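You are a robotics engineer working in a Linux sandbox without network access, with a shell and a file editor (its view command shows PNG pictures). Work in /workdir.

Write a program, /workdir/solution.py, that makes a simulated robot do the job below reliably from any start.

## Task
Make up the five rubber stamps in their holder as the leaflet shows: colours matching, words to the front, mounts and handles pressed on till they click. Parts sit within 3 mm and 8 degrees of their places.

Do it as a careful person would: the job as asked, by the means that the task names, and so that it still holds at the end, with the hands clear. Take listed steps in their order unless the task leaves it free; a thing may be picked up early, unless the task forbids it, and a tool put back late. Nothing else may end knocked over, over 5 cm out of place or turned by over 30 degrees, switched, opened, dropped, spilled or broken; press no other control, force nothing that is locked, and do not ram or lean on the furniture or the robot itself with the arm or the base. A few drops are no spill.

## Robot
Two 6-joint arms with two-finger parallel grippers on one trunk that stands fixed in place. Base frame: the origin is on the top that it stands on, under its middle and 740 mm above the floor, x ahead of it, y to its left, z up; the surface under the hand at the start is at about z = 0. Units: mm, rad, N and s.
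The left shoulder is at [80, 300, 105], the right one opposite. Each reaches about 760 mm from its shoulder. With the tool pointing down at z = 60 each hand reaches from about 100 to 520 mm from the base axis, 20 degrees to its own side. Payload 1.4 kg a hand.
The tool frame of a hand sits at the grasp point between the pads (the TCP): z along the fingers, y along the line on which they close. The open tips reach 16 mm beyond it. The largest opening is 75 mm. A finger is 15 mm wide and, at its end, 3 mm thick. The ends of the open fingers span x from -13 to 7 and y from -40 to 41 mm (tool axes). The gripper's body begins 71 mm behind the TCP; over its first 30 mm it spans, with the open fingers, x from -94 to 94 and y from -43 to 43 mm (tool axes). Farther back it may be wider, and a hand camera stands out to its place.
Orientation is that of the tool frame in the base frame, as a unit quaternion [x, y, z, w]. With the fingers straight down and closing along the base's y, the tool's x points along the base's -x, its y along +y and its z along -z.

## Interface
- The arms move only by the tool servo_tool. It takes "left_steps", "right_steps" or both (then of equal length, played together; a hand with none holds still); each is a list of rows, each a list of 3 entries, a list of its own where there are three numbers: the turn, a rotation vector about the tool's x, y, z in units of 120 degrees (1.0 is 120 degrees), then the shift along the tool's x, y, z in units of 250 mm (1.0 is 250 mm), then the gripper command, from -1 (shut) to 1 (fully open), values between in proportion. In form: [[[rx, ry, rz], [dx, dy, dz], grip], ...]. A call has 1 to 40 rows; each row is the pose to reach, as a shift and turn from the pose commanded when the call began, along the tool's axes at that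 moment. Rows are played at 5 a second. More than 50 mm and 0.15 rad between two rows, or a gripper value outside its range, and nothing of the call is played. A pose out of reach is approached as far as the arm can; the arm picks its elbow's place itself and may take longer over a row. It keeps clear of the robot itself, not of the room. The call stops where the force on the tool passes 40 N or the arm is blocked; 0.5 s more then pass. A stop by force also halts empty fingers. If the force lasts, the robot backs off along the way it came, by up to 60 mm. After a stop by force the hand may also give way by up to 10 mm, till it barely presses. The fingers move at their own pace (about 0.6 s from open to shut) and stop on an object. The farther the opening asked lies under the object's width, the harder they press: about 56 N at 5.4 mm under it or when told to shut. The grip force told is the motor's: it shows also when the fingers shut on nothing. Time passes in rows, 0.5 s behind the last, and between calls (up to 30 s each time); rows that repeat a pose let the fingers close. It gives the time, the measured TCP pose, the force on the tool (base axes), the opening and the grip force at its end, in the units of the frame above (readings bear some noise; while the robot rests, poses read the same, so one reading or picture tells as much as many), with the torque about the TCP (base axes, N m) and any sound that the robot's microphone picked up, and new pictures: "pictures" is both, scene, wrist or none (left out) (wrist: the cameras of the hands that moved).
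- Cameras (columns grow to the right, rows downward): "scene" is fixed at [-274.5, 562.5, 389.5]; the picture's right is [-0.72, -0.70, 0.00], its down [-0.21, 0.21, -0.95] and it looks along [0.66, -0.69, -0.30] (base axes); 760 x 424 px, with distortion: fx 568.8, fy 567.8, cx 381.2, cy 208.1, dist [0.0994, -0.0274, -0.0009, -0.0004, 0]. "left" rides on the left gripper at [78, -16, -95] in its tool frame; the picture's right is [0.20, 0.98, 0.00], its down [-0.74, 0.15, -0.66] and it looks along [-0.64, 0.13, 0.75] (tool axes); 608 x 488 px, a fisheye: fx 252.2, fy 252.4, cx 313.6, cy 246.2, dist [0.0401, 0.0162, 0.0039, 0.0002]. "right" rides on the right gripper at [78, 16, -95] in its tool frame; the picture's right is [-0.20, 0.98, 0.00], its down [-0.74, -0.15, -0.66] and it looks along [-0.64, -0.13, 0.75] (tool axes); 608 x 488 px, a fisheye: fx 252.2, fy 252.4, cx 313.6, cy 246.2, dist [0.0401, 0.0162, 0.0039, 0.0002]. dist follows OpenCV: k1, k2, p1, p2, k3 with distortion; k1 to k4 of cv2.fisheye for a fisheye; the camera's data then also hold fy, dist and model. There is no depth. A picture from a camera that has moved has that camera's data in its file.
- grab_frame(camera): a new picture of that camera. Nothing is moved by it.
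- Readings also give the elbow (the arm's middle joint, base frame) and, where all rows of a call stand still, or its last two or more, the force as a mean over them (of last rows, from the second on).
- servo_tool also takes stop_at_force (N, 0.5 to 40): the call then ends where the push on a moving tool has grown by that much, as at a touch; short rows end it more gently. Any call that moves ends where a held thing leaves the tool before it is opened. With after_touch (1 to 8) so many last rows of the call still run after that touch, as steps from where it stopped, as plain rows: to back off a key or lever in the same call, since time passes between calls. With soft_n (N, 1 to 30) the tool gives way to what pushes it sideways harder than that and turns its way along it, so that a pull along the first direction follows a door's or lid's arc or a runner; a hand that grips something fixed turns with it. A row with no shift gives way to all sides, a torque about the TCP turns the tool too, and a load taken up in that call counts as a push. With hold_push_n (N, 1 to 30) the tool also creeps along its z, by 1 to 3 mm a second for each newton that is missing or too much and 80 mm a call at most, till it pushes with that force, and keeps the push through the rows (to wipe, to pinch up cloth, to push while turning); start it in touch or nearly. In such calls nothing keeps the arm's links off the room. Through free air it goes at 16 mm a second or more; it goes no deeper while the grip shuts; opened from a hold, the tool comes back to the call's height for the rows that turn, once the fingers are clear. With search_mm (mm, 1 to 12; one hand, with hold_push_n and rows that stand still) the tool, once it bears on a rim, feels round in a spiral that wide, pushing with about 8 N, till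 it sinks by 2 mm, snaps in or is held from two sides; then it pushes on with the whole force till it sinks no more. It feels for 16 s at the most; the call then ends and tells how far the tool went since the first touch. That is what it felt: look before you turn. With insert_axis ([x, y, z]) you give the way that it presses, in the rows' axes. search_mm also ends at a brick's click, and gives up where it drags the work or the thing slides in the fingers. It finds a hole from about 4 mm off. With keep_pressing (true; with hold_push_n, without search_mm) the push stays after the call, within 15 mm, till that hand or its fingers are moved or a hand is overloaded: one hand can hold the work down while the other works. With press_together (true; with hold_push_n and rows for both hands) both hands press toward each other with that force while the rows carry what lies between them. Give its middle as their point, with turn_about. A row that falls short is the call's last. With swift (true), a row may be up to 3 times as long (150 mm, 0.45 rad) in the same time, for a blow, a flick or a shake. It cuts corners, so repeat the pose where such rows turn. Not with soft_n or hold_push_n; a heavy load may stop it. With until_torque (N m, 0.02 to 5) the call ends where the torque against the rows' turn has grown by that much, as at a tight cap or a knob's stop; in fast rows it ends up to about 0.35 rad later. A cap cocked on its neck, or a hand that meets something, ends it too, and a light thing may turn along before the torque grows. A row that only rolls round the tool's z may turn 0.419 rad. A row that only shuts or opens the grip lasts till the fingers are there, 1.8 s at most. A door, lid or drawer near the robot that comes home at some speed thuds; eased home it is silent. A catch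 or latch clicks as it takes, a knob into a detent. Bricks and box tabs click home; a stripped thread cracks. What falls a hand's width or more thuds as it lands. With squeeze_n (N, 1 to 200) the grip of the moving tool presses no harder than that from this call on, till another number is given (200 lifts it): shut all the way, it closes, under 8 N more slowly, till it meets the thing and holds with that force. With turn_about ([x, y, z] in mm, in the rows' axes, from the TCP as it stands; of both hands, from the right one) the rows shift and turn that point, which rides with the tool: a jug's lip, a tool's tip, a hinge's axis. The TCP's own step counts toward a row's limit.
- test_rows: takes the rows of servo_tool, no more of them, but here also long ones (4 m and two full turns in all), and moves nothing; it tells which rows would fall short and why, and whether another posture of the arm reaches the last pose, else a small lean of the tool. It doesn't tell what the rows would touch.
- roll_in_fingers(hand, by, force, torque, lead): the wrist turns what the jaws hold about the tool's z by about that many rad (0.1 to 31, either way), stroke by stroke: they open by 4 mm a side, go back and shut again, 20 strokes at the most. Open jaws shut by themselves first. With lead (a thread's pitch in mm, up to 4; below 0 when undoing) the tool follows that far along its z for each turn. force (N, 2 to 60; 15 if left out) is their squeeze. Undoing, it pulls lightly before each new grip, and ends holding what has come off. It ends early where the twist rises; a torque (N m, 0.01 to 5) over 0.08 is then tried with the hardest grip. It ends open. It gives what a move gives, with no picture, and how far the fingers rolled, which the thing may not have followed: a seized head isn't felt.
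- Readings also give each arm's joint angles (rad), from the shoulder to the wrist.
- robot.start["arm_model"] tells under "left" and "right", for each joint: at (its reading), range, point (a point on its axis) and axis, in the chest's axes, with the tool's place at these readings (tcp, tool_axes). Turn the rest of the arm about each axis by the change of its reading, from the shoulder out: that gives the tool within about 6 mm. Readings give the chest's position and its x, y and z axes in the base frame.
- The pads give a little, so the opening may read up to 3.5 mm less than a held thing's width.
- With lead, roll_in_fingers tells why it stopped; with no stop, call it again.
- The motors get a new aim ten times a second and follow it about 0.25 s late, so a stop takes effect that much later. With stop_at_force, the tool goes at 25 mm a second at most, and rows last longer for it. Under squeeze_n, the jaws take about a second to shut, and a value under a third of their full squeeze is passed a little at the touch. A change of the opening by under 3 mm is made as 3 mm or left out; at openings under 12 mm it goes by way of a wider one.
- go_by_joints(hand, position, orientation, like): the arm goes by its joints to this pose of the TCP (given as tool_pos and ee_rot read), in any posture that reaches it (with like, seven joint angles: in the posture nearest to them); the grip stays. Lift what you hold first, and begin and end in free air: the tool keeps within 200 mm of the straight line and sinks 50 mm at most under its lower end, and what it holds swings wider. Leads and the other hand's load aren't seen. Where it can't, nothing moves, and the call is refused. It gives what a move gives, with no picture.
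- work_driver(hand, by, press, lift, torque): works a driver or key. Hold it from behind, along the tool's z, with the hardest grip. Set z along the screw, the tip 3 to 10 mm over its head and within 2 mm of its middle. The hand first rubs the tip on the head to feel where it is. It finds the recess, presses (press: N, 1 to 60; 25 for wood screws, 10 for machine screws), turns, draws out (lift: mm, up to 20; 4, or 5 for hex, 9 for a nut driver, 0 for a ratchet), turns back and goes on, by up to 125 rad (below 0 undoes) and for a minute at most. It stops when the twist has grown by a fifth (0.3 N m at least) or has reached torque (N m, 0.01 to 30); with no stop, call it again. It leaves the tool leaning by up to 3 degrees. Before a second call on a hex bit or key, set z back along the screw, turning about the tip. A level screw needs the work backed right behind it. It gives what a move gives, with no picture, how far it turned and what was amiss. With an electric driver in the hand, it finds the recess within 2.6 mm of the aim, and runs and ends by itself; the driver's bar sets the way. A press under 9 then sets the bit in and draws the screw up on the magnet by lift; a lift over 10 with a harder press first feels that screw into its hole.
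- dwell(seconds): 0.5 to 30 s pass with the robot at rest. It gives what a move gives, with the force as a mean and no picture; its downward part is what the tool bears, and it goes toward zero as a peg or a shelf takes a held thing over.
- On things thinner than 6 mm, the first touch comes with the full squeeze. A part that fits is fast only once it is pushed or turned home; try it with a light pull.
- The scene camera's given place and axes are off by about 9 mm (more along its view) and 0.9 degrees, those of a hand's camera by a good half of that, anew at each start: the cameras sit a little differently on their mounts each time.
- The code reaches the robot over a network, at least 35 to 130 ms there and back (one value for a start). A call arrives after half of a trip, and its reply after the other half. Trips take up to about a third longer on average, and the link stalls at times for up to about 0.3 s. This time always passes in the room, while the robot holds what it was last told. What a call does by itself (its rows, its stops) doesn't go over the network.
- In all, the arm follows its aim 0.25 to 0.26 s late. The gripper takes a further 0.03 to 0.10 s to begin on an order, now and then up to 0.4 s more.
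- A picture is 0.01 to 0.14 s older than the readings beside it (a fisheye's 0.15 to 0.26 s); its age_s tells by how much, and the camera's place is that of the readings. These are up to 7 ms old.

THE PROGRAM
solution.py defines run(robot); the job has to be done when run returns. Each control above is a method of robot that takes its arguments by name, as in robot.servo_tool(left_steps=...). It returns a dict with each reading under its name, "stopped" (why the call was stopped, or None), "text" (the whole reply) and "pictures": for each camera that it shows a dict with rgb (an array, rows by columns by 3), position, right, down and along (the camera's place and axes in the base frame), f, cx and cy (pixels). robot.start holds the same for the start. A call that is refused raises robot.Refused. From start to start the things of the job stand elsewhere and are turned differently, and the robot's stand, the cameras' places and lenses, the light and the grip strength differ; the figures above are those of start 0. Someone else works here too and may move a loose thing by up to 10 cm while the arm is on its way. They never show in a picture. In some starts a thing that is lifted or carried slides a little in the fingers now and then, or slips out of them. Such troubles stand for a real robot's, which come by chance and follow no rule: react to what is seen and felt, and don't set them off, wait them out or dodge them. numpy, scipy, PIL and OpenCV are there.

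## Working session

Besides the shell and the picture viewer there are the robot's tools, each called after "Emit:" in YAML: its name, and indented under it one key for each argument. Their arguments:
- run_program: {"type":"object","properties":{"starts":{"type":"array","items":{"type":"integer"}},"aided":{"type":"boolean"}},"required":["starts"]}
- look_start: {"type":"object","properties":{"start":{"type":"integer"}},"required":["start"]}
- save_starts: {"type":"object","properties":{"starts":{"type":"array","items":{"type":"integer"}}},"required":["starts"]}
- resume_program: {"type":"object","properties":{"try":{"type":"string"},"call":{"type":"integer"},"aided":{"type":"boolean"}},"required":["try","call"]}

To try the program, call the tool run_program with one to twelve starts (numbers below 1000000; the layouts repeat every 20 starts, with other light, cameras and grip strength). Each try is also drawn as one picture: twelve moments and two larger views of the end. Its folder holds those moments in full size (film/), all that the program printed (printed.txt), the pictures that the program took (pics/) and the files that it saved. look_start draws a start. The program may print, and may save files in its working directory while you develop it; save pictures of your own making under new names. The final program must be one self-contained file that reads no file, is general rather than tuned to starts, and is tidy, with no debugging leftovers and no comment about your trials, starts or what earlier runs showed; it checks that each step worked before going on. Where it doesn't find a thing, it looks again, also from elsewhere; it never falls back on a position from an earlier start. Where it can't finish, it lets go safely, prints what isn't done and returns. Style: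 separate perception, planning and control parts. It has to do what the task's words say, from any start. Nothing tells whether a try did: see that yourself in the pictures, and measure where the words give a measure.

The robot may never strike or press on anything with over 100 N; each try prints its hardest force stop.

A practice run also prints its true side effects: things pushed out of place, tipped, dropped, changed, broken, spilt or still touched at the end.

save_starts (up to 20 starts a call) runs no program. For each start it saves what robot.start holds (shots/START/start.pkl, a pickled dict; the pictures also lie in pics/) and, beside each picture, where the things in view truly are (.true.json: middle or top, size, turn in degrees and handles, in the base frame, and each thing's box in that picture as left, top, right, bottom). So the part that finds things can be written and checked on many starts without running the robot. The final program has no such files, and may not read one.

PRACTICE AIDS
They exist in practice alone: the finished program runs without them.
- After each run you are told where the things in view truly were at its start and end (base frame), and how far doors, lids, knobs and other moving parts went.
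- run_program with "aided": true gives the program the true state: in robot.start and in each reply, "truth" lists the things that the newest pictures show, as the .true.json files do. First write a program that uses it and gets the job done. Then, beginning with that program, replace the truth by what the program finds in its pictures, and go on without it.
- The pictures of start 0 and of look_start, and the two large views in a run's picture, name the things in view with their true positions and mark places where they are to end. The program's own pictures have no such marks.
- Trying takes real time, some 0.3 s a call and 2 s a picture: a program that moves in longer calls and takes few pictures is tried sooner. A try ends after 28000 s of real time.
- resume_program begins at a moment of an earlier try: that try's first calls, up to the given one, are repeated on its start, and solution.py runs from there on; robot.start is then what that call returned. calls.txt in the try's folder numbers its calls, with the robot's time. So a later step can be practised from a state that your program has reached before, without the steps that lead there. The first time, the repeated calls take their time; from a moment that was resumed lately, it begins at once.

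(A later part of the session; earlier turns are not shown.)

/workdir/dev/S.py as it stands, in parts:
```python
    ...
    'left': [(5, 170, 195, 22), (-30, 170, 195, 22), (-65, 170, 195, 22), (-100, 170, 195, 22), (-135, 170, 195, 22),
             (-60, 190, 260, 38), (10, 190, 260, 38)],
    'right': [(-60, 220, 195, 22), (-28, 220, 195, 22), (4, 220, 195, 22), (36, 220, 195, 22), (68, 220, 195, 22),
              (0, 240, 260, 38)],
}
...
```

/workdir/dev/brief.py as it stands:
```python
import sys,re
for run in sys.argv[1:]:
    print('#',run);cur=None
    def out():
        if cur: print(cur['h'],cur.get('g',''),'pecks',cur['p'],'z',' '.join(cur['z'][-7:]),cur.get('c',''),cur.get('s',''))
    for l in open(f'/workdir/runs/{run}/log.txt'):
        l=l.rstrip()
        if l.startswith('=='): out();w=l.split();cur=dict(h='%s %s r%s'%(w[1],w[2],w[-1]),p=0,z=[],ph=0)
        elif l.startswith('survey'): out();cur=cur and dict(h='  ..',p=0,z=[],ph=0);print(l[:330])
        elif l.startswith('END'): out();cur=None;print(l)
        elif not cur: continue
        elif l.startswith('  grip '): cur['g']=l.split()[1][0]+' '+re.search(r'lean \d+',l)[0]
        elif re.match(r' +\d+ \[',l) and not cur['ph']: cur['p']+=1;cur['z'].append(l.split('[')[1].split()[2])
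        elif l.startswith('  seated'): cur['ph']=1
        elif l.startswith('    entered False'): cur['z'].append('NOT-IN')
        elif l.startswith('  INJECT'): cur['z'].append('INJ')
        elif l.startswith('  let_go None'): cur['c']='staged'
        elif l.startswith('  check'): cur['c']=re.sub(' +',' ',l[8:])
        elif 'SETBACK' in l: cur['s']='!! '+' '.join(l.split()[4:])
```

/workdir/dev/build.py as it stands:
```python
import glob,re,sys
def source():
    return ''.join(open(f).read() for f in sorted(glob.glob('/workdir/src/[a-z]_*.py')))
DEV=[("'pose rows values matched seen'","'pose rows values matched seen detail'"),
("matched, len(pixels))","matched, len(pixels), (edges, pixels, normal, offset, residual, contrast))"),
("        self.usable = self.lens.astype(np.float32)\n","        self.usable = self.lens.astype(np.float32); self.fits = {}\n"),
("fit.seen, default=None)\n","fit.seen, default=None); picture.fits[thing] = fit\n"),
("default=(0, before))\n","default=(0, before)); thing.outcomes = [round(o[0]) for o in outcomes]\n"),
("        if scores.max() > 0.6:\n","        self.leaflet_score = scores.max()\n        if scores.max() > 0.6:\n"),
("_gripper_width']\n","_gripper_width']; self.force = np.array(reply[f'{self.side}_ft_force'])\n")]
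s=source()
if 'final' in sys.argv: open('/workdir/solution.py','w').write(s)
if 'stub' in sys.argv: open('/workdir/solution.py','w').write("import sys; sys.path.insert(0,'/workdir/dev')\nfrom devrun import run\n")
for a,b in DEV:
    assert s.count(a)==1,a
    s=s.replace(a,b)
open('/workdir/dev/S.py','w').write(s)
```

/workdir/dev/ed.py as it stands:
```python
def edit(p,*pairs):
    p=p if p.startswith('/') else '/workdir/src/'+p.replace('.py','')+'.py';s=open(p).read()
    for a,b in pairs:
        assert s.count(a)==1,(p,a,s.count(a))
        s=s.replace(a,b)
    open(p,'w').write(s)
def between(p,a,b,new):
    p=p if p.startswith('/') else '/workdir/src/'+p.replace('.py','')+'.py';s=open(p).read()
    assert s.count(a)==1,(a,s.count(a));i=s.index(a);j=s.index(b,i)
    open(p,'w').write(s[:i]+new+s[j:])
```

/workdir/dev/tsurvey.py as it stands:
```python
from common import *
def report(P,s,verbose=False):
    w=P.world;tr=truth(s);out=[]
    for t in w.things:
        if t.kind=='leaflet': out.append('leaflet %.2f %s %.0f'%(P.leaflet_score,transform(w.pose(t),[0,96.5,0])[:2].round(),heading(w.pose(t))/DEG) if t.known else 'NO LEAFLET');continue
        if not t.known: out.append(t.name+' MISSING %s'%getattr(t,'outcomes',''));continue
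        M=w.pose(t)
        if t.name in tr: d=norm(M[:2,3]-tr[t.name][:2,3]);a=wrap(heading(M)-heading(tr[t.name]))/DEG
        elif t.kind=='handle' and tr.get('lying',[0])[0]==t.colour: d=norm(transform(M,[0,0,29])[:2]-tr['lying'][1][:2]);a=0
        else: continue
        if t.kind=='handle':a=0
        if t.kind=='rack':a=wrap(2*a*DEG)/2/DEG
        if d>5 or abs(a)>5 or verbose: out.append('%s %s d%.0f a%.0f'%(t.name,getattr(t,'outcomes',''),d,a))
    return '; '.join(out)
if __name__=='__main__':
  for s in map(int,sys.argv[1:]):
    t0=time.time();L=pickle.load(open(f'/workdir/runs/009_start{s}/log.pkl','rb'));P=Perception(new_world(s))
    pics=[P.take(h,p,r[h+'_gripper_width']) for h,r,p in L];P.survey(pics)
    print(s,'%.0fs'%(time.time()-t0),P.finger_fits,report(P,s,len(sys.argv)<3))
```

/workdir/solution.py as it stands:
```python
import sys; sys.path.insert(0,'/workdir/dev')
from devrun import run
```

View /workdir/pics/m.png

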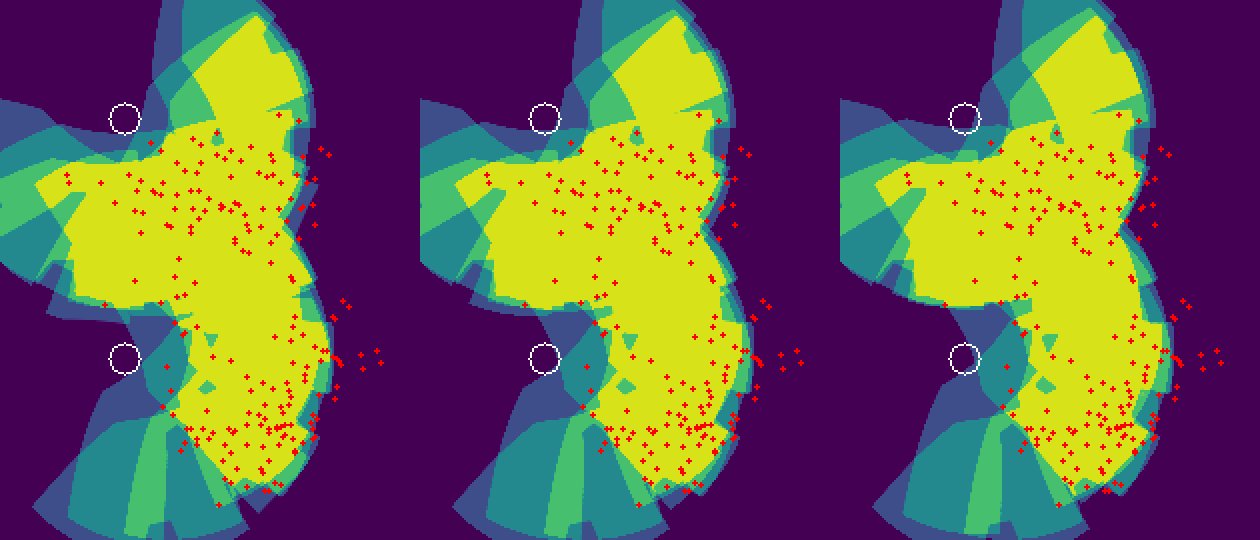

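```bash
cd /workdir/dev && export OMP_NUM_THREADS=1 && python - <<'E'
from ed import *
edit('i_job',("""             (-60, 190, 260, 38), (10, 190, 260, 38)],""","""             (-105, 130, 140, 5), (-35, 130, 140, 5), (-60, 190, 260, 38), (10, 190, 260, 38)],"""),
("""              (0, 240, 260, 38)],""","""              (35, 130, 140, 5), (-35, 130, 140, 5), (0, 240, 260, 38)],"""))
edit('/workdir/dev/devrun.py',("CAP=520","CAP=700"))
E
python build.py stub
```

```text
(no output)
```

Emit:
run_program:
  starts: [83,84,86,87,89,93,75,78]

```text
start 83: the program ran to its end; ended at 1359 s after 823 calls; force stops 0; side effects: none; picture: runs/027_start83/film.png
truly, at the start (base frame, mm): stamp holder middle [235.0, -164.0, 10.0], turned -77.0 degrees; blue stamp die middle [507.0, 81.0, 8.0], turned 173.0 degrees; red stamp die middle [232.0, 251.0, 8.0], turned -5.0 degrees; green stamp die middle [378.0, 234.0, 8.0], turned -113.0 degrees; yellow stamp die middle [337.0, 90.0, 8.0], turned 121.0 degrees; white stamp die middle [426.0, -8.0, 8.0], turned -52.0 degrees; received stamp mount middle [413.0, -449.0, 9.0], turned -127.0 degrees; blue stamp handle middle [402.0, -287.0, 35.0], turned -87.0 degrees; urgent stamp mount middle [340.0, -574.0, 9.0], turned -169.0 degrees; red stamp handle middle [392.0, -101.0, 35.0], turned -87.0 degrees; copy stamp mount middle [180.0, -437.0, 9.0], turned 156.0 degrees; green stamp handle middle [406.0, -349.0, 35.0], turned -87.0 degrees; paid stamp mount middle [255.0, -471.0, 9.0], turned -105.0 degrees; yellow stamp handle middle [395.0, -163.0, 35.0], turned -87.0 degrees; void stamp mount middle [320.0, -475.0, 9.0], turned -63.0 degrees; white stamp handle middle [399.0, -225.0, 35.0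], turned -87.0 degrees
truly, at the end (base frame, mm): stamp holder middle [235.0, -164.0, 10.0], turned -77.0 degrees; blue stamp die middle [207.0, -41.0, 24.0], turned -77.0 degrees; red stamp die middle [224.0, -113.0, 24.0], turned -77.0 degrees; green stamp die middle [239.0, -179.0, 24.0], turned -77.0 degrees; yellow stamp die middle [253.0, -242.0, 24.0], turned -77.0 degrees; white stamp die middle [267.0, -299.0, 24.0], turned -77.0 degrees; received stamp mount middle [207.0, -41.0, 35.0], turned -77.0 degrees; blue stamp handle middle [207.0, -41.0, 63.0], turned -17.0 degrees; urgent stamp mount middle [224.0, -113.0, 35.0], turned -77.0 degrees; red stamp handle middle [224.0, -113.0, 63.0], turned 133.0 degrees; copy stamp mount middle [239.0, -179.0, 35.0], turned -78.0 degrees; green stamp handle middle [239.0, -179.0, 63.0], turned 42.0 degrees; paid stamp mount middle [253.0, -242.0, 35.0], turned -77.0 degrees; yellow stamp handle middle [253.0, -242.0, 63.0], turned -77.0 degrees; void stamp mount middle [267.0, -299.0, 35.0], turned -77.0 degrees; white stamp handle middle [267.0, -299.0, 63.0], turned -166.0 degrees
blue die: it slipped out of the fingers
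green mount: the holder is not where it was
All five stamps are made up.
real 1009 calls 823 looks 134

start 84: the program ran to its end; ended at 2852 s after 1663 calls; force stops 0; side effects: none; picture: runs/027_start84/film.png
truly, at the start (base frame, mm): stamp holder middle [334.0, -194.0, 10.0], turned -92.0 degrees; blue stamp die middle [502.0, 78.0, 8.0], turned 72.0 degrees; red stamp die middle [236.0, -108.0, 8.0], turned -4.0 degrees; green stamp die middle [440.0, 12.0, 8.0], turned -116.0 degrees; yellow stamp die middle [434.0, 161.0, 8.0], turned -108.0 degrees; white stamp die middle [246.0, 124.0, 8.0], turned -121.0 degrees; received stamp mount middle [505.0, -510.0, 9.0], turned -93.0 degrees; blue stamp handle middle [424.0, -325.0, 35.0], turned -89.0 degrees; urgent stamp mount middle [412.0, -629.0, 9.0], turned -100.0 degrees; red stamp handle middle [419.0, -139.0, 35.0], turned -89.0 degrees; copy stamp mount middle [274.0, -499.0, 9.0], turned -153.0 degrees; green stamp handle middle [425.0, -387.0, 35.0], turned -89.0 degrees; paid stamp mount middle [366.0, -512.0, 9.0], turned -78.0 degrees; yellow stamp handle middle [421.0, -201.0, 35.0], turned -89.0 degrees; void stamp mount middle [314.0, -600.0, 9.0], turned -179.0 degrees; white stamp handle middle [422.0, -263.0, 35.0], turned -89.0 degrees
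truly, at the end (base frame, mm): stamp holder middle [334.0, -194.0, 10.0], turned -92.0 degrees; blue stamp die middle [339.0, -66.0, 24.0], turned -92.0 degrees; red stamp die middle [336.0, -142.0, 24.0], turned -92.0 degrees; green stamp die middle [334.0, -209.0, 24.0], turned -92.0 degrees; yellow stamp die middle [332.0, -273.0, 24.0], turned -92.0 degrees; white stamp die middle [328.0, -332.0, 24.0], turned -92.0 degrees; received stamp mount middle [339.0, -66.0, 35.0], turned -93.0 degrees; blue stamp handle middle [339.0, -66.0, 63.0], turned -138.0 degrees; urgent stamp mount middle [336.0, -142.0, 35.0], turned -92.0 degrees; red stamp handle middle [336.0, -142.0, 63.0], turned -77.0 degrees; copy stamp mount middle [334.0, -209.0, 35.0], turned -93.0 degrees; green stamp handle middle [334.0, -209.0, 63.0], turned -101.0 degrees; paid stamp mount middle [332.0, -273.0, 35.0], turned -91.0 degrees; yellow stamp handle middle [332.0, -273.0, 63.0], turned -1.0 degrees; void stamp mount middle [328.0, -332.0, 35.0], turned -92.0 degrees; white stamp handle middle [393.0, -293.0, 21.0], turned -26.0 degrees
red die: it slipped out of the fingers
blue mount: it does not go in
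yellow mount: it slipped out of the fingers
yellow mount: it does not click
green handle: it does not go in
white handle: it slipped out of the fingers
white handle: the white handle is not to be found
white handle: the white handle is not to be found
white handle: the white handle is not to be found
white handle: the white handle is not to be found
Not done: white handle
real 1935 calls 1663 looks 326

start 86: the program ran to its end; ended at 2108 s after 1189 calls; force stops 1, the hardest at 40 N; side effects: none; picture: runs/027_start86/film.png
truly, at the start (base frame, mm): stamp holder middle [311.0, -226.0, 10.0], turned -83.0 degrees; blue stamp die middle [492.0, 164.0, 8.0], turned -65.0 degrees; red stamp die middle [194.0, -143.0, 8.0], turned 4.0 degrees; green stamp die middle [302.0, 85.0, 8.0], turned -109.0 degrees; yellow stamp die middle [231.0, 75.0, 8.0], turned 87.0 degrees; white stamp die middle [374.0, 24.0, 8.0], turned 77.0 degrees; received stamp mount middle [583.0, -445.0, 9.0], turned -71.0 degrees; blue stamp handle middle [415.0, -286.0, 35.0], turned -89.0 degrees; urgent stamp mount middle [405.0, -581.0, 9.0], turned -65.0 degrees; red stamp handle middle [413.0, -100.0, 35.0], turned -89.0 degrees; copy stamp mount middle [212.0, -506.0, 9.0], turned -49.0 degrees; green stamp handle middle [415.0, -348.0, 35.0], turned -89.0 degrees; paid stamp mount middle [461.0, -490.0, 9.0], turned -105.0 degrees; yellow stamp handle middle [413.0, -162.0, 35.0], turned -89.0 degrees; void stamp mount middle [193.0, -597.0, 9.0], turned 128.0 degrees; white stamp handle middle [414.0, -224.0, 35.0], turned -89.0 degrees
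truly, at the end (base frame, mm): stamp holder middle [311.0, -226.0, 10.0], turned -83.0 degrees; blue stamp die middle [297.0, -100.0, 24.0], turned -83.0 degrees; red stamp die middle [305.0, -175.0, 24.0], turned -83.0 degrees; green stamp die middle [313.0, -242.0, 24.0], turned -83.0 degrees; yellow stamp die middle [320.0, -305.0, 24.0], turned -83.0 degrees; white stamp die middle [328.0, -363.0, 24.0], turned -83.0 degrees; received stamp mount middle [297.0, -100.0, 35.0], turned -83.0 degrees; blue stamp handle middle [539.0, 46.0, 11.0], turned 69.0 degrees; urgent stamp mount middle [305.0, -175.0, 35.0], turned -83.0 degrees; red stamp handle middle [305.0, -175.0, 63.0], turned -101.0 degrees; copy stamp mount middle [313.0, -242.0, 35.0], turned -83.0 degrees; green stamp handle middle [313.0, -242.0, 63.0], turned -142.0 degrees; paid stamp mount middle [320.0, -305.0, 35.0], turned -83.0 degrees; yellow stamp handle middle [320.0, -305.0, 63.0], turned -158.0 degrees; void stamp mount middle [328.0, -363.0, 35.0], turned -84.0 degrees; white stamp handle middle [328.0, -363.0, 63.0], turned 37.0 degrees
white die: the holder is not where it was
white mount: it slipped out of the fingers
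blue handle: it slipped out of the fingers
blue handle: no hand can take it
blue handle: no hand can take it
blue handle: no hand can take it
red handle: it does not click
red handle: the fingers did not get round it
red handle: it has moved
red handle: it does not go in
blue handle: no hand can take it
blue handle: no hand can take it
blue handle: no hand can take it
blue handle: no hand can take it
blue handle: no hand can take it
blue handle: no hand can take it
blue handle: no hand can take it
blue handle: no hand can take it
blue handle: no hand can take it
blue handle: no hand can take it
blue handle: no hand can take it
blue handle: no hand can take it
Not done: blue handle
real 1452 calls 1189 looks 205

start 87: the program ran to its end; ended at 2439 s after 1461 calls; force stops 0; side effects: none; picture: runs/027_start87/film.png
truly, at the start (base frame, mm): stamp holder middle [286.0, -249.0, 10.0], turned -95.0 degrees; blue stamp die middle [185.0, -91.0, 8.0], turned 41.0 degrees; red stamp die middle [404.0, 32.0, 8.0], turned -14.0 degrees; green stamp die middle [516.0, 142.0, 8.0], turned -132.0 degrees; yellow stamp die middle [497.0, 4.0, 8.0], turned -93.0 degrees; white stamp die middle [325.0, 221.0, 8.0], turned 72.0 degrees; received stamp mount middle [422.0, -554.0, 9.0], turned -82.0 degrees; blue stamp handle middle [451.0, -260.0, 35.0], turned -83.0 degrees; urgent stamp mount middle [297.0, -663.0, 9.0], turned -124.0 degrees; red stamp handle middle [428.0, -75.0, 35.0], turned -83.0 degrees; copy stamp mount middle [337.0, -478.0, 9.0], turned -87.0 degrees; green stamp handle middle [402.0, -404.0, 11.0], turned -9.0 degrees; paid stamp mount middle [464.0, -462.0, 9.0], turned -95.0 degrees; yellow stamp handle middle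 [436.0, -137.0, 35.0], turned -83.0 degrees; void stamp mount middle [204.0, -527.0, 9.0], turned -51.0 degrees; white stamp handle middle [444.0, -198.0, 35.0], turned -83.0 degrees
truly, at the end (base frame, mm): stamp holder middle [286.0, -249.0, 10.0], turned -95.0 degrees; blue stamp die middle [298.0, -122.0, 24.0], turned -95.0 degrees; red stamp die middle [291.0, -196.0, 24.0], turned -95.0 degrees; green stamp die middle [285.0, -264.0, 24.0], turned -95.0 degrees; yellow stamp die middle [280.0, -327.0, 24.0], turned -95.0 degrees; white stamp die middle [274.0, -386.0, 24.0], turned -95.0 degrees; received stamp mount middle [298.0, -122.0, 35.0], turned -95.0 degrees; blue stamp handle middle [298.0, -122.0, 63.0], turned -51.0 degrees; urgent stamp mount middle [291.0, -196.0, 35.0], turned -95.0 degrees; red stamp handle middle [291.0, -196.0, 63.0], turned -95.0 degrees; copy stamp mount middle [285.0, -264.0, 35.0], turned -95.0 degrees; green stamp handle middle [402.0, -404.0, 11.0], turned -9.0 degrees; paid stamp mount middle [280.0, -327.0, 35.0], turned -95.0 degrees; yellow stamp handle middle [280.0, -327.0, 63.0], turned -97.0 degrees; void stamp mount middle [274.0, -386.0, 35.0], turned -95.0 degrees; white stamp handle middle [274.0, -386.0, 63.0], turned -66.0 degrees
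green handle: the fingers did not get round it
green handle: the fingers did not get round it
green handle: the fingers did not get round it
green handle: the fingers did not get round it
yellow handle: the holder is not where it was
yellow handle: the arm does not get there
green handle: the fingers did not get round it
green handle: the fingers did not get round it
green handle: the fingers did not get round it
green handle: the fingers did not get round it
green handle: the fingers did not get round it
green handle: the fingers did not get round it
green handle: the fingers did not get round it
green handle: the fingers did not get round it
green handle: the fingers did not get round it
green handle: the fingers did not get round it
green handle: the fingers did not get round it
green handle: the fingers did not get round it
Not done: green handle
real 1502 calls 1461 looks 238

start 89: the program ran to its end; ended at 2292 s after 1271 calls; force stops 0; side effects: none; picture: runs/027_start89/film.png
truly, at the start (base frame, mm): stamp holder middle [298.0, -261.0, 10.0], turned -87.0 degrees; blue stamp die middle [86.0, -102.0, 8.0], turned -18.0 degrees; red stamp die middle [358.0, -30.0, 8.0], turned 66.0 degrees; green stamp die middle [447.0, 75.0, 8.0], turned -31.0 degrees; yellow stamp die middle [434.0, 197.0, 8.0], turned 46.0 degrees; white stamp die middle [246.0, 51.0, 8.0], turned -95.0 degrees; received stamp mount middle [489.0, -530.0, 9.0], turned -92.0 degrees; blue stamp handle middle [400.0, -327.0, 35.0], turned -90.0 degrees; urgent stamp mount middle [439.0, -608.0, 9.0], turned -135.0 degrees; red stamp handle middle [401.0, -141.0, 35.0], turned -90.0 degrees; copy stamp mount middle [281.0, -482.0, 9.0], turned -135.0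 degrees; green stamp handle middle [399.0, -389.0, 35.0], turned -90.0 degrees; paid stamp mount middle [423.0, -473.0, 9.0], turned 117.0 degrees; yellow stamp handle middle [400.0, -203.0, 35.0], turned -90.0 degrees; void stamp mount middle [328.0, -608.0, 9.0], turned -76.0 degrees; white stamp handle middle [400.0, -265.0, 35.0], turned -90.0 degrees
truly, at the end (base frame, mm): stamp holder middle [298.0, -261.0, 10.0], turned -87.0 degrees; blue stamp die middle [291.0, -135.0, 24.0], turned -87.0 degrees; red stamp die middle [296.0, -209.0, 24.0], turned -87.0 degrees; green stamp die middle [300.0, -276.0, 24.0], turned -87.0 degrees; yellow stamp die middle [303.0, -341.0, 24.0], turned -87.0 degrees; white stamp die middle [305.0, -399.0, 24.0], turned -87.0 degrees; received stamp mount middle [291.0, -135.0, 35.0], turned -87.0 degrees; blue stamp handle middle [291.0, -135.0, 63.0], turned -27.0 degrees; urgent stamp mount middle [296.0, -209.0, 35.0], turned -87.0 degrees; red stamp handle middle [296.0, -209.0, 63.0], turned -72.0 degrees; copy stamp mount middle [300.0, -276.0, 35.0], turned -87.0 degrees; green stamp handle middle [300.0, -276.0, 63.0], turned 36.0 degrees; paid stamp mount middle [303.0, -341.0, 35.0], turned -87.0 degrees; yellow stamp handle middle [303.0, -341.0, 63.0], turned -101.0 degrees; void stamp mount middle [305.0, -399.0, 35.0], turned -86.0 degrees; white stamp handle middle [305.0, -399.0, 63.0], turned -101.0 degrees
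green die: it slipped out of the fingers
green die: the fingers did not get round it
green die: the fingers did not get round it
green die: the fingers did not get round it
green die: the fingers did not get round it
green die: the fingers did not get round it
green die: the fingers did not get round it
green die: the fingers did not get round it
blue mount: it slipped out of the fingers
green die: it slipped out of the fingers
green handle: it slipped out of the fingers
green handle: it does not go in
All five stamps are made up.
real 1452 calls 1271 looks 193

start 93: the program ran to its end; ended at 2325 s after 1305 calls; force stops 0; side effects: none; picture: runs/027_start93/film.png
truly, at the start (base frame, mm): stamp holder middle [258.0, -131.0, 10.0], turned -44.0 degrees; blue stamp die middle [133.0, 122.0, 8.0], turned -81.0 degrees; red stamp die middle [150.0, 221.0, 8.0], turned 19.0 degrees; green stamp die middle [263.0, 70.0, 8.0], turned -17.0 degrees; yellow stamp die middle [14.0, -161.0, 8.0], turned -60.0 degrees; white stamp die middle [-85.0, 164.0, 8.0], turned -13.0 degrees; received stamp mount middle [487.0, -192.0, 9.0], turned -28.0 degrees; blue stamp handle middle [360.0, -124.0, 35.0], turned -45.0 degrees; urgent stamp mount middle [580.0, -292.0, 9.0], turned -37.0 degrees; red stamp handle middle [228.0, 8.0, 35.0], turned -45.0 degrees; copy stamp mount middle [282.0, -294.0, 9.0], turned -41.0 degrees; green stamp handle middle [404.0, -168.0, 35.0], turned -45.0 degrees; paid stamp mount middle [517.0, -319.0, 9.0], turned 138.0 degrees; yellow stamp handle middle [272.0, -36.0, 35.0], turned -45.0 degrees; void stamp mount middle [450.0, -470.0, 9.0], turned 24.0 degrees; white stamp handle middle [316.0, -80.0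, 35.0], turned -45.0 degrees
truly, at the end (base frame, mm): stamp holder middle [259.0, -130.0, 10.0], turned -44.0 degrees; blue stamp die middle [167.0, -42.0, 24.0], turned -44.0 degrees; red stamp die middle [221.0, -93.0, 24.0], turned -44.0 degrees; green stamp die middle [270.0, -141.0, 24.0], turned -44.0 degrees; yellow stamp die middle [317.0, -186.0, 24.0], turned -44.0 degrees; white stamp die middle [357.0, -226.0, 24.0], turned -44.0 degrees; received stamp mount middle [167.0, -42.0, 35.0], turned -44.0 degrees; blue stamp handle middle [167.0, -42.0, 63.0], turned 46.0 degrees; urgent stamp mount middle [221.0, -93.0, 35.0], turned -44.0 degrees; red stamp handle middle [221.0, -93.0, 63.0], turned 60.0 degrees; copy stamp mount middle [270.0, -141.0, 35.0], turned -44.0 degrees; green stamp handle middle [270.0, -141.0, 63.0], turned 47.0 degrees; paid stamp mount middle [317.0, -186.0, 35.0], turned -44.0 degrees; yellow stamp handle middle [317.0, -186.0, 63.0], turned -58.0 degrees; void stamp mount middle [191.0, -218.0, 9.0], turned -122.0 degrees; white stamp handle middle [316.0, -80.0, 35.0], turned -45.0 degrees
white die: a pose is out of reach
white mount: it slipped out of the fingers
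white mount: it slipped out of the fingers
white mount: the fingers did not get round it
white mount: the fingers did not get round it
white mount: the fingers did not get round it
white mount: the fingers did not get round it
white mount: the fingers did not get round it
white mount: the fingers did not get round it
red handle: it slipped out of the fingers
white mount: the fingers did not get round it
white mount: the fingers did not get round it
white mount: the fingers did not get round it
white mount: the fingers did not get round it
white mount: the fingers did not get round it
white mount: the fingers did not get round it
white mount: the fingers did not get round it
white mount: the fingers did not get round it
Not done: white mount, white handle
real 1557 calls 1305 looks 200

start 75: the program ran to its end; ended at 1350 s after 845 calls; force stops 0; side effects: none; picture: runs/027_start75/film.png
truly, at the start (base frame, mm): stamp holder middle [330.0, -201.0, 10.0], turned -41.0 degrees; blue stamp die middle [192.0, 194.0, 8.0], turned 19.0 degrees; red stamp die middle [479.0, -92.0, 8.0], turned -41.0 degrees; green stamp die middle [101.0, 19.0, 8.0], turned 28.0 degrees; yellow stamp die middle [205.0, -240.0, 8.0], turned 148.0 degrees; white stamp die middle [129.0, 241.0, 8.0], turned -115.0 degrees; received stamp mount middle [621.0, -168.0, 9.0], turned -19.0 degrees; blue stamp handle middle [418.0, -123.0, 35.0], turned -41.0 degrees; urgent stamp mount middle [690.0, -279.0, 9.0], turned -60.0 degrees; red stamp handle middle [279.0, 0.0, 35.0], turned -41.0 degrees; copy stamp mount middle [473.0, -380.0, 9.0], turned 180.0 degrees; green stamp handle middle [465.0, -164.0, 35.0], turned -41.0 degrees; paid stamp mount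 middle [590.0, -299.0, 9.0], turned 86.0 degrees; yellow stamp handle middle [325.0, -41.0, 35.0], turned -41.0 degrees; white stamp handle middle [372.0, -82.0, 35.0], turned -41.0 degrees; handle block middle [372.0, -82.0, 8.0], turned -41.0 degrees
truly, at the end (base frame, mm): stamp holder middle [330.0, -201.0, 10.0], turned -41.0 degrees; blue stamp die middle [235.0, -117.0, 24.0], turned -41.0 degrees; red stamp die middle [291.0, -166.0, 24.0], turned -41.0 degrees; green stamp die middle [342.0, -210.0, 24.0], turned -41.0 degrees; yellow stamp die middle [390.0, -253.0, 24.0], turned -41.0 degrees; white stamp die middle [434.0, -292.0, 24.0], turned -41.0 degrees; received stamp mount middle [235.0, -117.0, 35.0], turned -41.0 degrees; blue stamp handle middle [235.0, -117.0, 63.0], turned -26.0 degrees; urgent stamp mount middle [291.0, -166.0, 35.0], turned -41.0 degrees; red stamp handle middle [291.0, -166.0, 63.0], turned 3.0 degrees; copy stamp mount middle [342.0, -210.0, 35.0], turned -41.0 degrees; green stamp handle middle [342.0, -210.0, 63.0], turned -57.0 degrees; paid stamp mount middle [390.0, -253.0, 35.0], turned -41.0 degrees; yellow stamp handle middle [390.0, -253.0, 63.0], turned -132.0 degrees; void stamp mount middle [434.0, -292.0, 35.0], turned -41.0 degrees; white stamp handle middle [434.0, -292.0, 63.0], turned -86.0 degrees
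All five stamps are made up.
real 1031 calls 845 looks 131

start 78: the program ran to its end; ended at 1211 s after 722 calls; force stops 0; side effects: none; picture: runs/027_start78/film.png
truly, at the start (base frame, mm): stamp holder middle [323.0, -234.0, 10.0], turned -44.0 degrees; blue stamp die middle [165.0, -23.0, 8.0], turned -12.0 degrees; red stamp die middle [191.0, 114.0, 8.0], turned -122.0 degrees; green stamp die middle [371.0, -32.0, 8.0], turned 150.0 degrees; yellow stamp die middle [1.0, 141.0, 8.0], turned -173.0 degrees; white stamp die middle [92.0, 122.0, 8.0], turned -124.0 degrees; received stamp mount middle [557.0, -277.0, 9.0], turned -73.0 degrees; blue stamp handle middle [415.0, -176.0, 35.0], turned -41.0 degrees; urgent stamp mount middle [591.0, -368.0, 9.0], turned -42.0 degrees; red stamp handle middle [274.0, -54.0, 35.0], turned -41.0 degrees; copy stamp mount middle [471.0, -415.0, 9.0], turned -33.0 degrees; green stamp handle middle [462.0, -216.0, 35.0], turned -41.0 degrees; paid stamp mount middle [513.0, -340.0, 9.0], turned 124.0 degrees; yellow stamp handle middle [321.0, -95.0, 35.0], turned -41.0 degrees; void stamp mount middle [424.0, -483.0, 9.0], turned -26.0 degrees; white stamp handle middle [368.0, -135.0, 35.0], turned -41.0 degrees
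truly, at the end (base frame, mm): stamp holder middle [323.0, -234.0, 10.0], turned -44.0 degrees; blue stamp die middle [232.0, -147.0, 24.0], turned -44.0 degrees; red stamp die middle [285.0, -198.0, 24.0], turned -44.0 degrees; green stamp die middle [335.0, -246.0, 24.0], turned -44.0 degrees; yellow stamp die middle [381.0, -289.0, 24.0], turned -44.0 degrees; white stamp die middle [423.0, -330.0, 24.0], turned -44.0 degrees; received stamp mount middle [232.0, -147.0, 35.0], turned -44.0 degrees; blue stamp handle middle [232.0, -147.0, 63.0], turned 76.0 degrees; urgent stamp mount middle [285.0, -198.0, 35.0], turned -43.0 degrees; red stamp handle middle [285.0, -198.0, 63.0], turned -133.0 degrees; copy stamp mount middle [335.0, -246.0, 35.0], turned -44.0 degrees; green stamp handle middle [335.0, -246.0, 63.0], turned -43.0 degrees; paid stamp mount middle [381.0, -289.0, 35.0], turned -44.0 degrees; yellow stamp handle middle [381.0, -289.0, 63.0], turned -164.0 degrees; void stamp mount middle [423.0, -330.0, 35.0], turned -44.0 degrees; white stamp handle middle [423.0, -330.0, 63.0], turned 122.0 degrees
All five stamps are made up.
real 952 calls 722 looks 118
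```

```bash
cd /workdir; ls; ls runs | tail -20; cat dev/inject.json; wc -l src/*
```

```text
dev
lay.py
lay.txt
pics
plotlay.py
runs
shots
solution.py
src
src_v1
start0
024_start54
024_start57
025_start60
025_start61
026_start63
026_start65
026_start66
026_start67
026_start68
026_start70
026_start71
026_start72
027_start75
027_start78
027_start83
027_start84
027_start86
027_start87
027_start89
027_start93
{"83":{"blue die":"hover","green mount":"holder","red handle":"rack"},"84":{"red die":"high","yellow mount":"hover","white handle":"high"},"86":{"white die":"holder","white mount":"high","blue handle":"hover"},"87":{"yellow die":"self","red mount":"self","yellow handle":"holder"},"89":{"green die":"hover","blue mount":"high","green handle":"lift"},"93":{"white die":"high","white mount":"hover","red handle":"hover"}}
   132 src/a_geometry.py
   284 src/b_shapes.py
    84 src/c_kinematics.py
   213 src/d_world.py
   264 src/e_vision.py
   538 src/f_perception.py
   454 src/g_planning.py
   161 src/h_control.py
   391 src/i_job.py
  2521 total
```

```bash
cd /workdir; OMP_NUM_THREADS=1 python dev/brief.py 027_start87 | head -120
```

```text
# 027_start87
survey leaflet 3.45 [ 636. -237.] -90; red die [209, 205, 207, 213] d6 a-2; green die [94, 108, 88, 98] d8 a1; yellow die [91, 97, 90, 94] d4 a90 [('left', [0.1, 0.3, -0.0, 1.1, 0.2, 1.3]), ('right', [0.2, 0.3, -0.1, -0.6, 1.9, 0.8])] {'left': 10, 'right': 9}
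blue die r470 r lean 0 pecks 2 z 3.4 -0.4 True [-0.2 -0. 0. 0.1 0. -0.1] 
red die r496 r lean 14 pecks 2 z 3.8 -0.3 True [-0. -0.4 -0.2 0.1 0.1 0.2] 
green die r523 l lean 10 pecks 0 z  staged 
green die r545 r lean 0 pecks 2 z 2.8 -0.8 True [-0.2 -0.3 -0.1 0.1 -0.1 -0.2] 
yellow die r569 r lean 22 pecks 2 z INJ 3.3 -0.9 True [-0.1 0.2 0. 0.1 -0.1 -0.2] 
white die r596 l lean 0 pecks 0 z  staged 
white die r618 r lean 0 pecks 2 z 3.1 -0.8 True [-0. 0. 0. -0.1 -0. -0.1] 
blue mount r644 r lean 7 pecks 2 z 1.9 1.8 True [-0.1 0.3 0. -0.2 -0.3 -0.7] 
red mount r672 r lean 0 pecks 2 z INJ 1. 0.8 True [-0.1 0.1 -0. -0. 0. 0. ] 
green mount r709 r lean 0 pecks 2 z 0.8 0.8 True [-0. 0.3 -0. -0.1 -0.2 0.4] 
yellow mount r736 r lean 0 pecks 3 z 5.5 0.6 0.4 True [ 0. 0.1 -0. -0.1 0. 0.2] 
white mount r770 r lean 0 pecks 2 z 0.8 0.7 True [-0.1 -0. 0. -0. 0. 0.1] 
blue handle r799 r lean 7 pecks 2 z 3.4 1.1 True [ 0.3 0.1 0. 0. 0. 45. ] 
red handle r822 r lean 10 pecks 2 z 2.9 1.1 True [-0.1 -0. -0. -0.1 -0.2 -0. ] 
green handle r847 r lean 44 pecks 0 z   !! the fingers did not get round it
green handle r859 r lean 44 pecks 0 z   !! the fingers did not get round it
green handle r874 r lean 44 pecks 0 z   !! the fingers did not get round it
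green handle r891  pecks 0 z   
survey leaflet 3.45 [ 634. -236.] -91; blue die [204, 205, 203, 206] d117 a-136; red die [209, 205, 207, 213] d258 a-81; green die [94, 108, 88, 98] d470 a36; yellow die [91, 97, 90, 94] d400 a-3; white die [112, 112, 113, 112] d612 a-167; blue mount [226, 223, 226, 224] d447 a-13; red mount [139, 140, 159, 161] d464 a29; green 
  .. r lean 44 pecks 0 z   !! the fingers did not get round it
yellow handle r970 r lean 7 pecks 1 z INJ -30.7 staged !! the holder is not where it was
yellow handle r1015 r lean 44 pecks 0 z   !! the arm does not get there
yellow handle r1052 r lean 0 pecks 0 z  staged 
yellow handle r1076 r lean 37 pecks 6 z 9.2 9.1 9.1 9.1 4.5 0.9 True [ 0.1 0.2 0.1 -0.1 -0.2 135. ] 
white handle r1125 r lean 7 pecks 2 z 3. 0.8 True [ 0.2 0.1 0. 0.3 0.3 30. ] 
green handle r1153 r lean 44 pecks 0 z   !! the fingers did not get round it
green handle r1170 r lean 44 pecks 0 z   !! the fingers did not get round it
green handle r1186 r lean 44 pecks 0 z   !! the fingers did not get round it
green handle r1202  pecks 0 z   
survey leaflet 3.45 [ 633. -235.] -91; blue die [204, 205, 203, 206] d116 a-136; red die [209, 205, 207, 213] d257 a-81; green die [94, 108, 88, 98] d469 a36; yellow die [91, 97, 90, 94] d399 a-2; white die [112, 112, 113, 112] d611 a-167; blue mount [226, 223, 226, 224] d449 a-14; red mount [139, 140, 159, 161] d466 a29; green 
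  .. r lean 44 pecks 0 z   !! the fingers did not get round it
green handle r1269 r lean 44 pecks 0 z   !! the fingers did not get round it
green handle r1286 r lean 44 pecks 0 z   !! the fingers did not get round it
green handle r1301 r lean 44 pecks 0 z   !! the fingers did not get round it
green handle r1316  pecks 0 z   
survey leaflet 3.45 [ 632. -235.] -91; blue die [204, 205, 203, 206] d116 a-136; red die [209, 205, 207, 213] d257 a-81; green die [94, 108, 88, 98] d470 a36; yellow die [91, 97, 90, 94] d399 a-2; white die [112, 112, 113, 112] d611 a-167; blue mount [226, 223, 226, 224] d449 a-14; red mount [139, 140, 159, 161] d466 a29; green 
  .. r lean 44 pecks 0 z   !! the fingers did not get round it
green handle r1368 r lean 44 pecks 0 z   !! the fingers did not get round it
green handle r1383 r lean 44 pecks 0 z   !! the fingers did not get round it
green handle r1399 r lean 44 pecks 0 z   !! the fingers did not get round it
green handle r1415  pecks 0 z   
survey leaflet 3.45 [ 632. -235.] -91; blue die [204, 205, 203, 206] d116 a-136; red die [209, 205, 207, 213] d257 a-81; green die [94, 108, 88, 98] d470 a36; yellow die [91, 97, 90, 94] d399 a-2; white die [112, 112, 113, 112] d611 a-167; blue mount [226, 223, 226, 224] d449 a-14; red mount [139, 140, 159, 161] d466 a29; green 
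  .. r lean 44 pecks 0 z   !! the fingers did not get round it
final inspect r1494  pecks 0 z  True [-0.2 0.2 0.1 0.2 0.2 30. ] 
END cpu 284 rss 437 real 1502 calls 1461 looks 238
```

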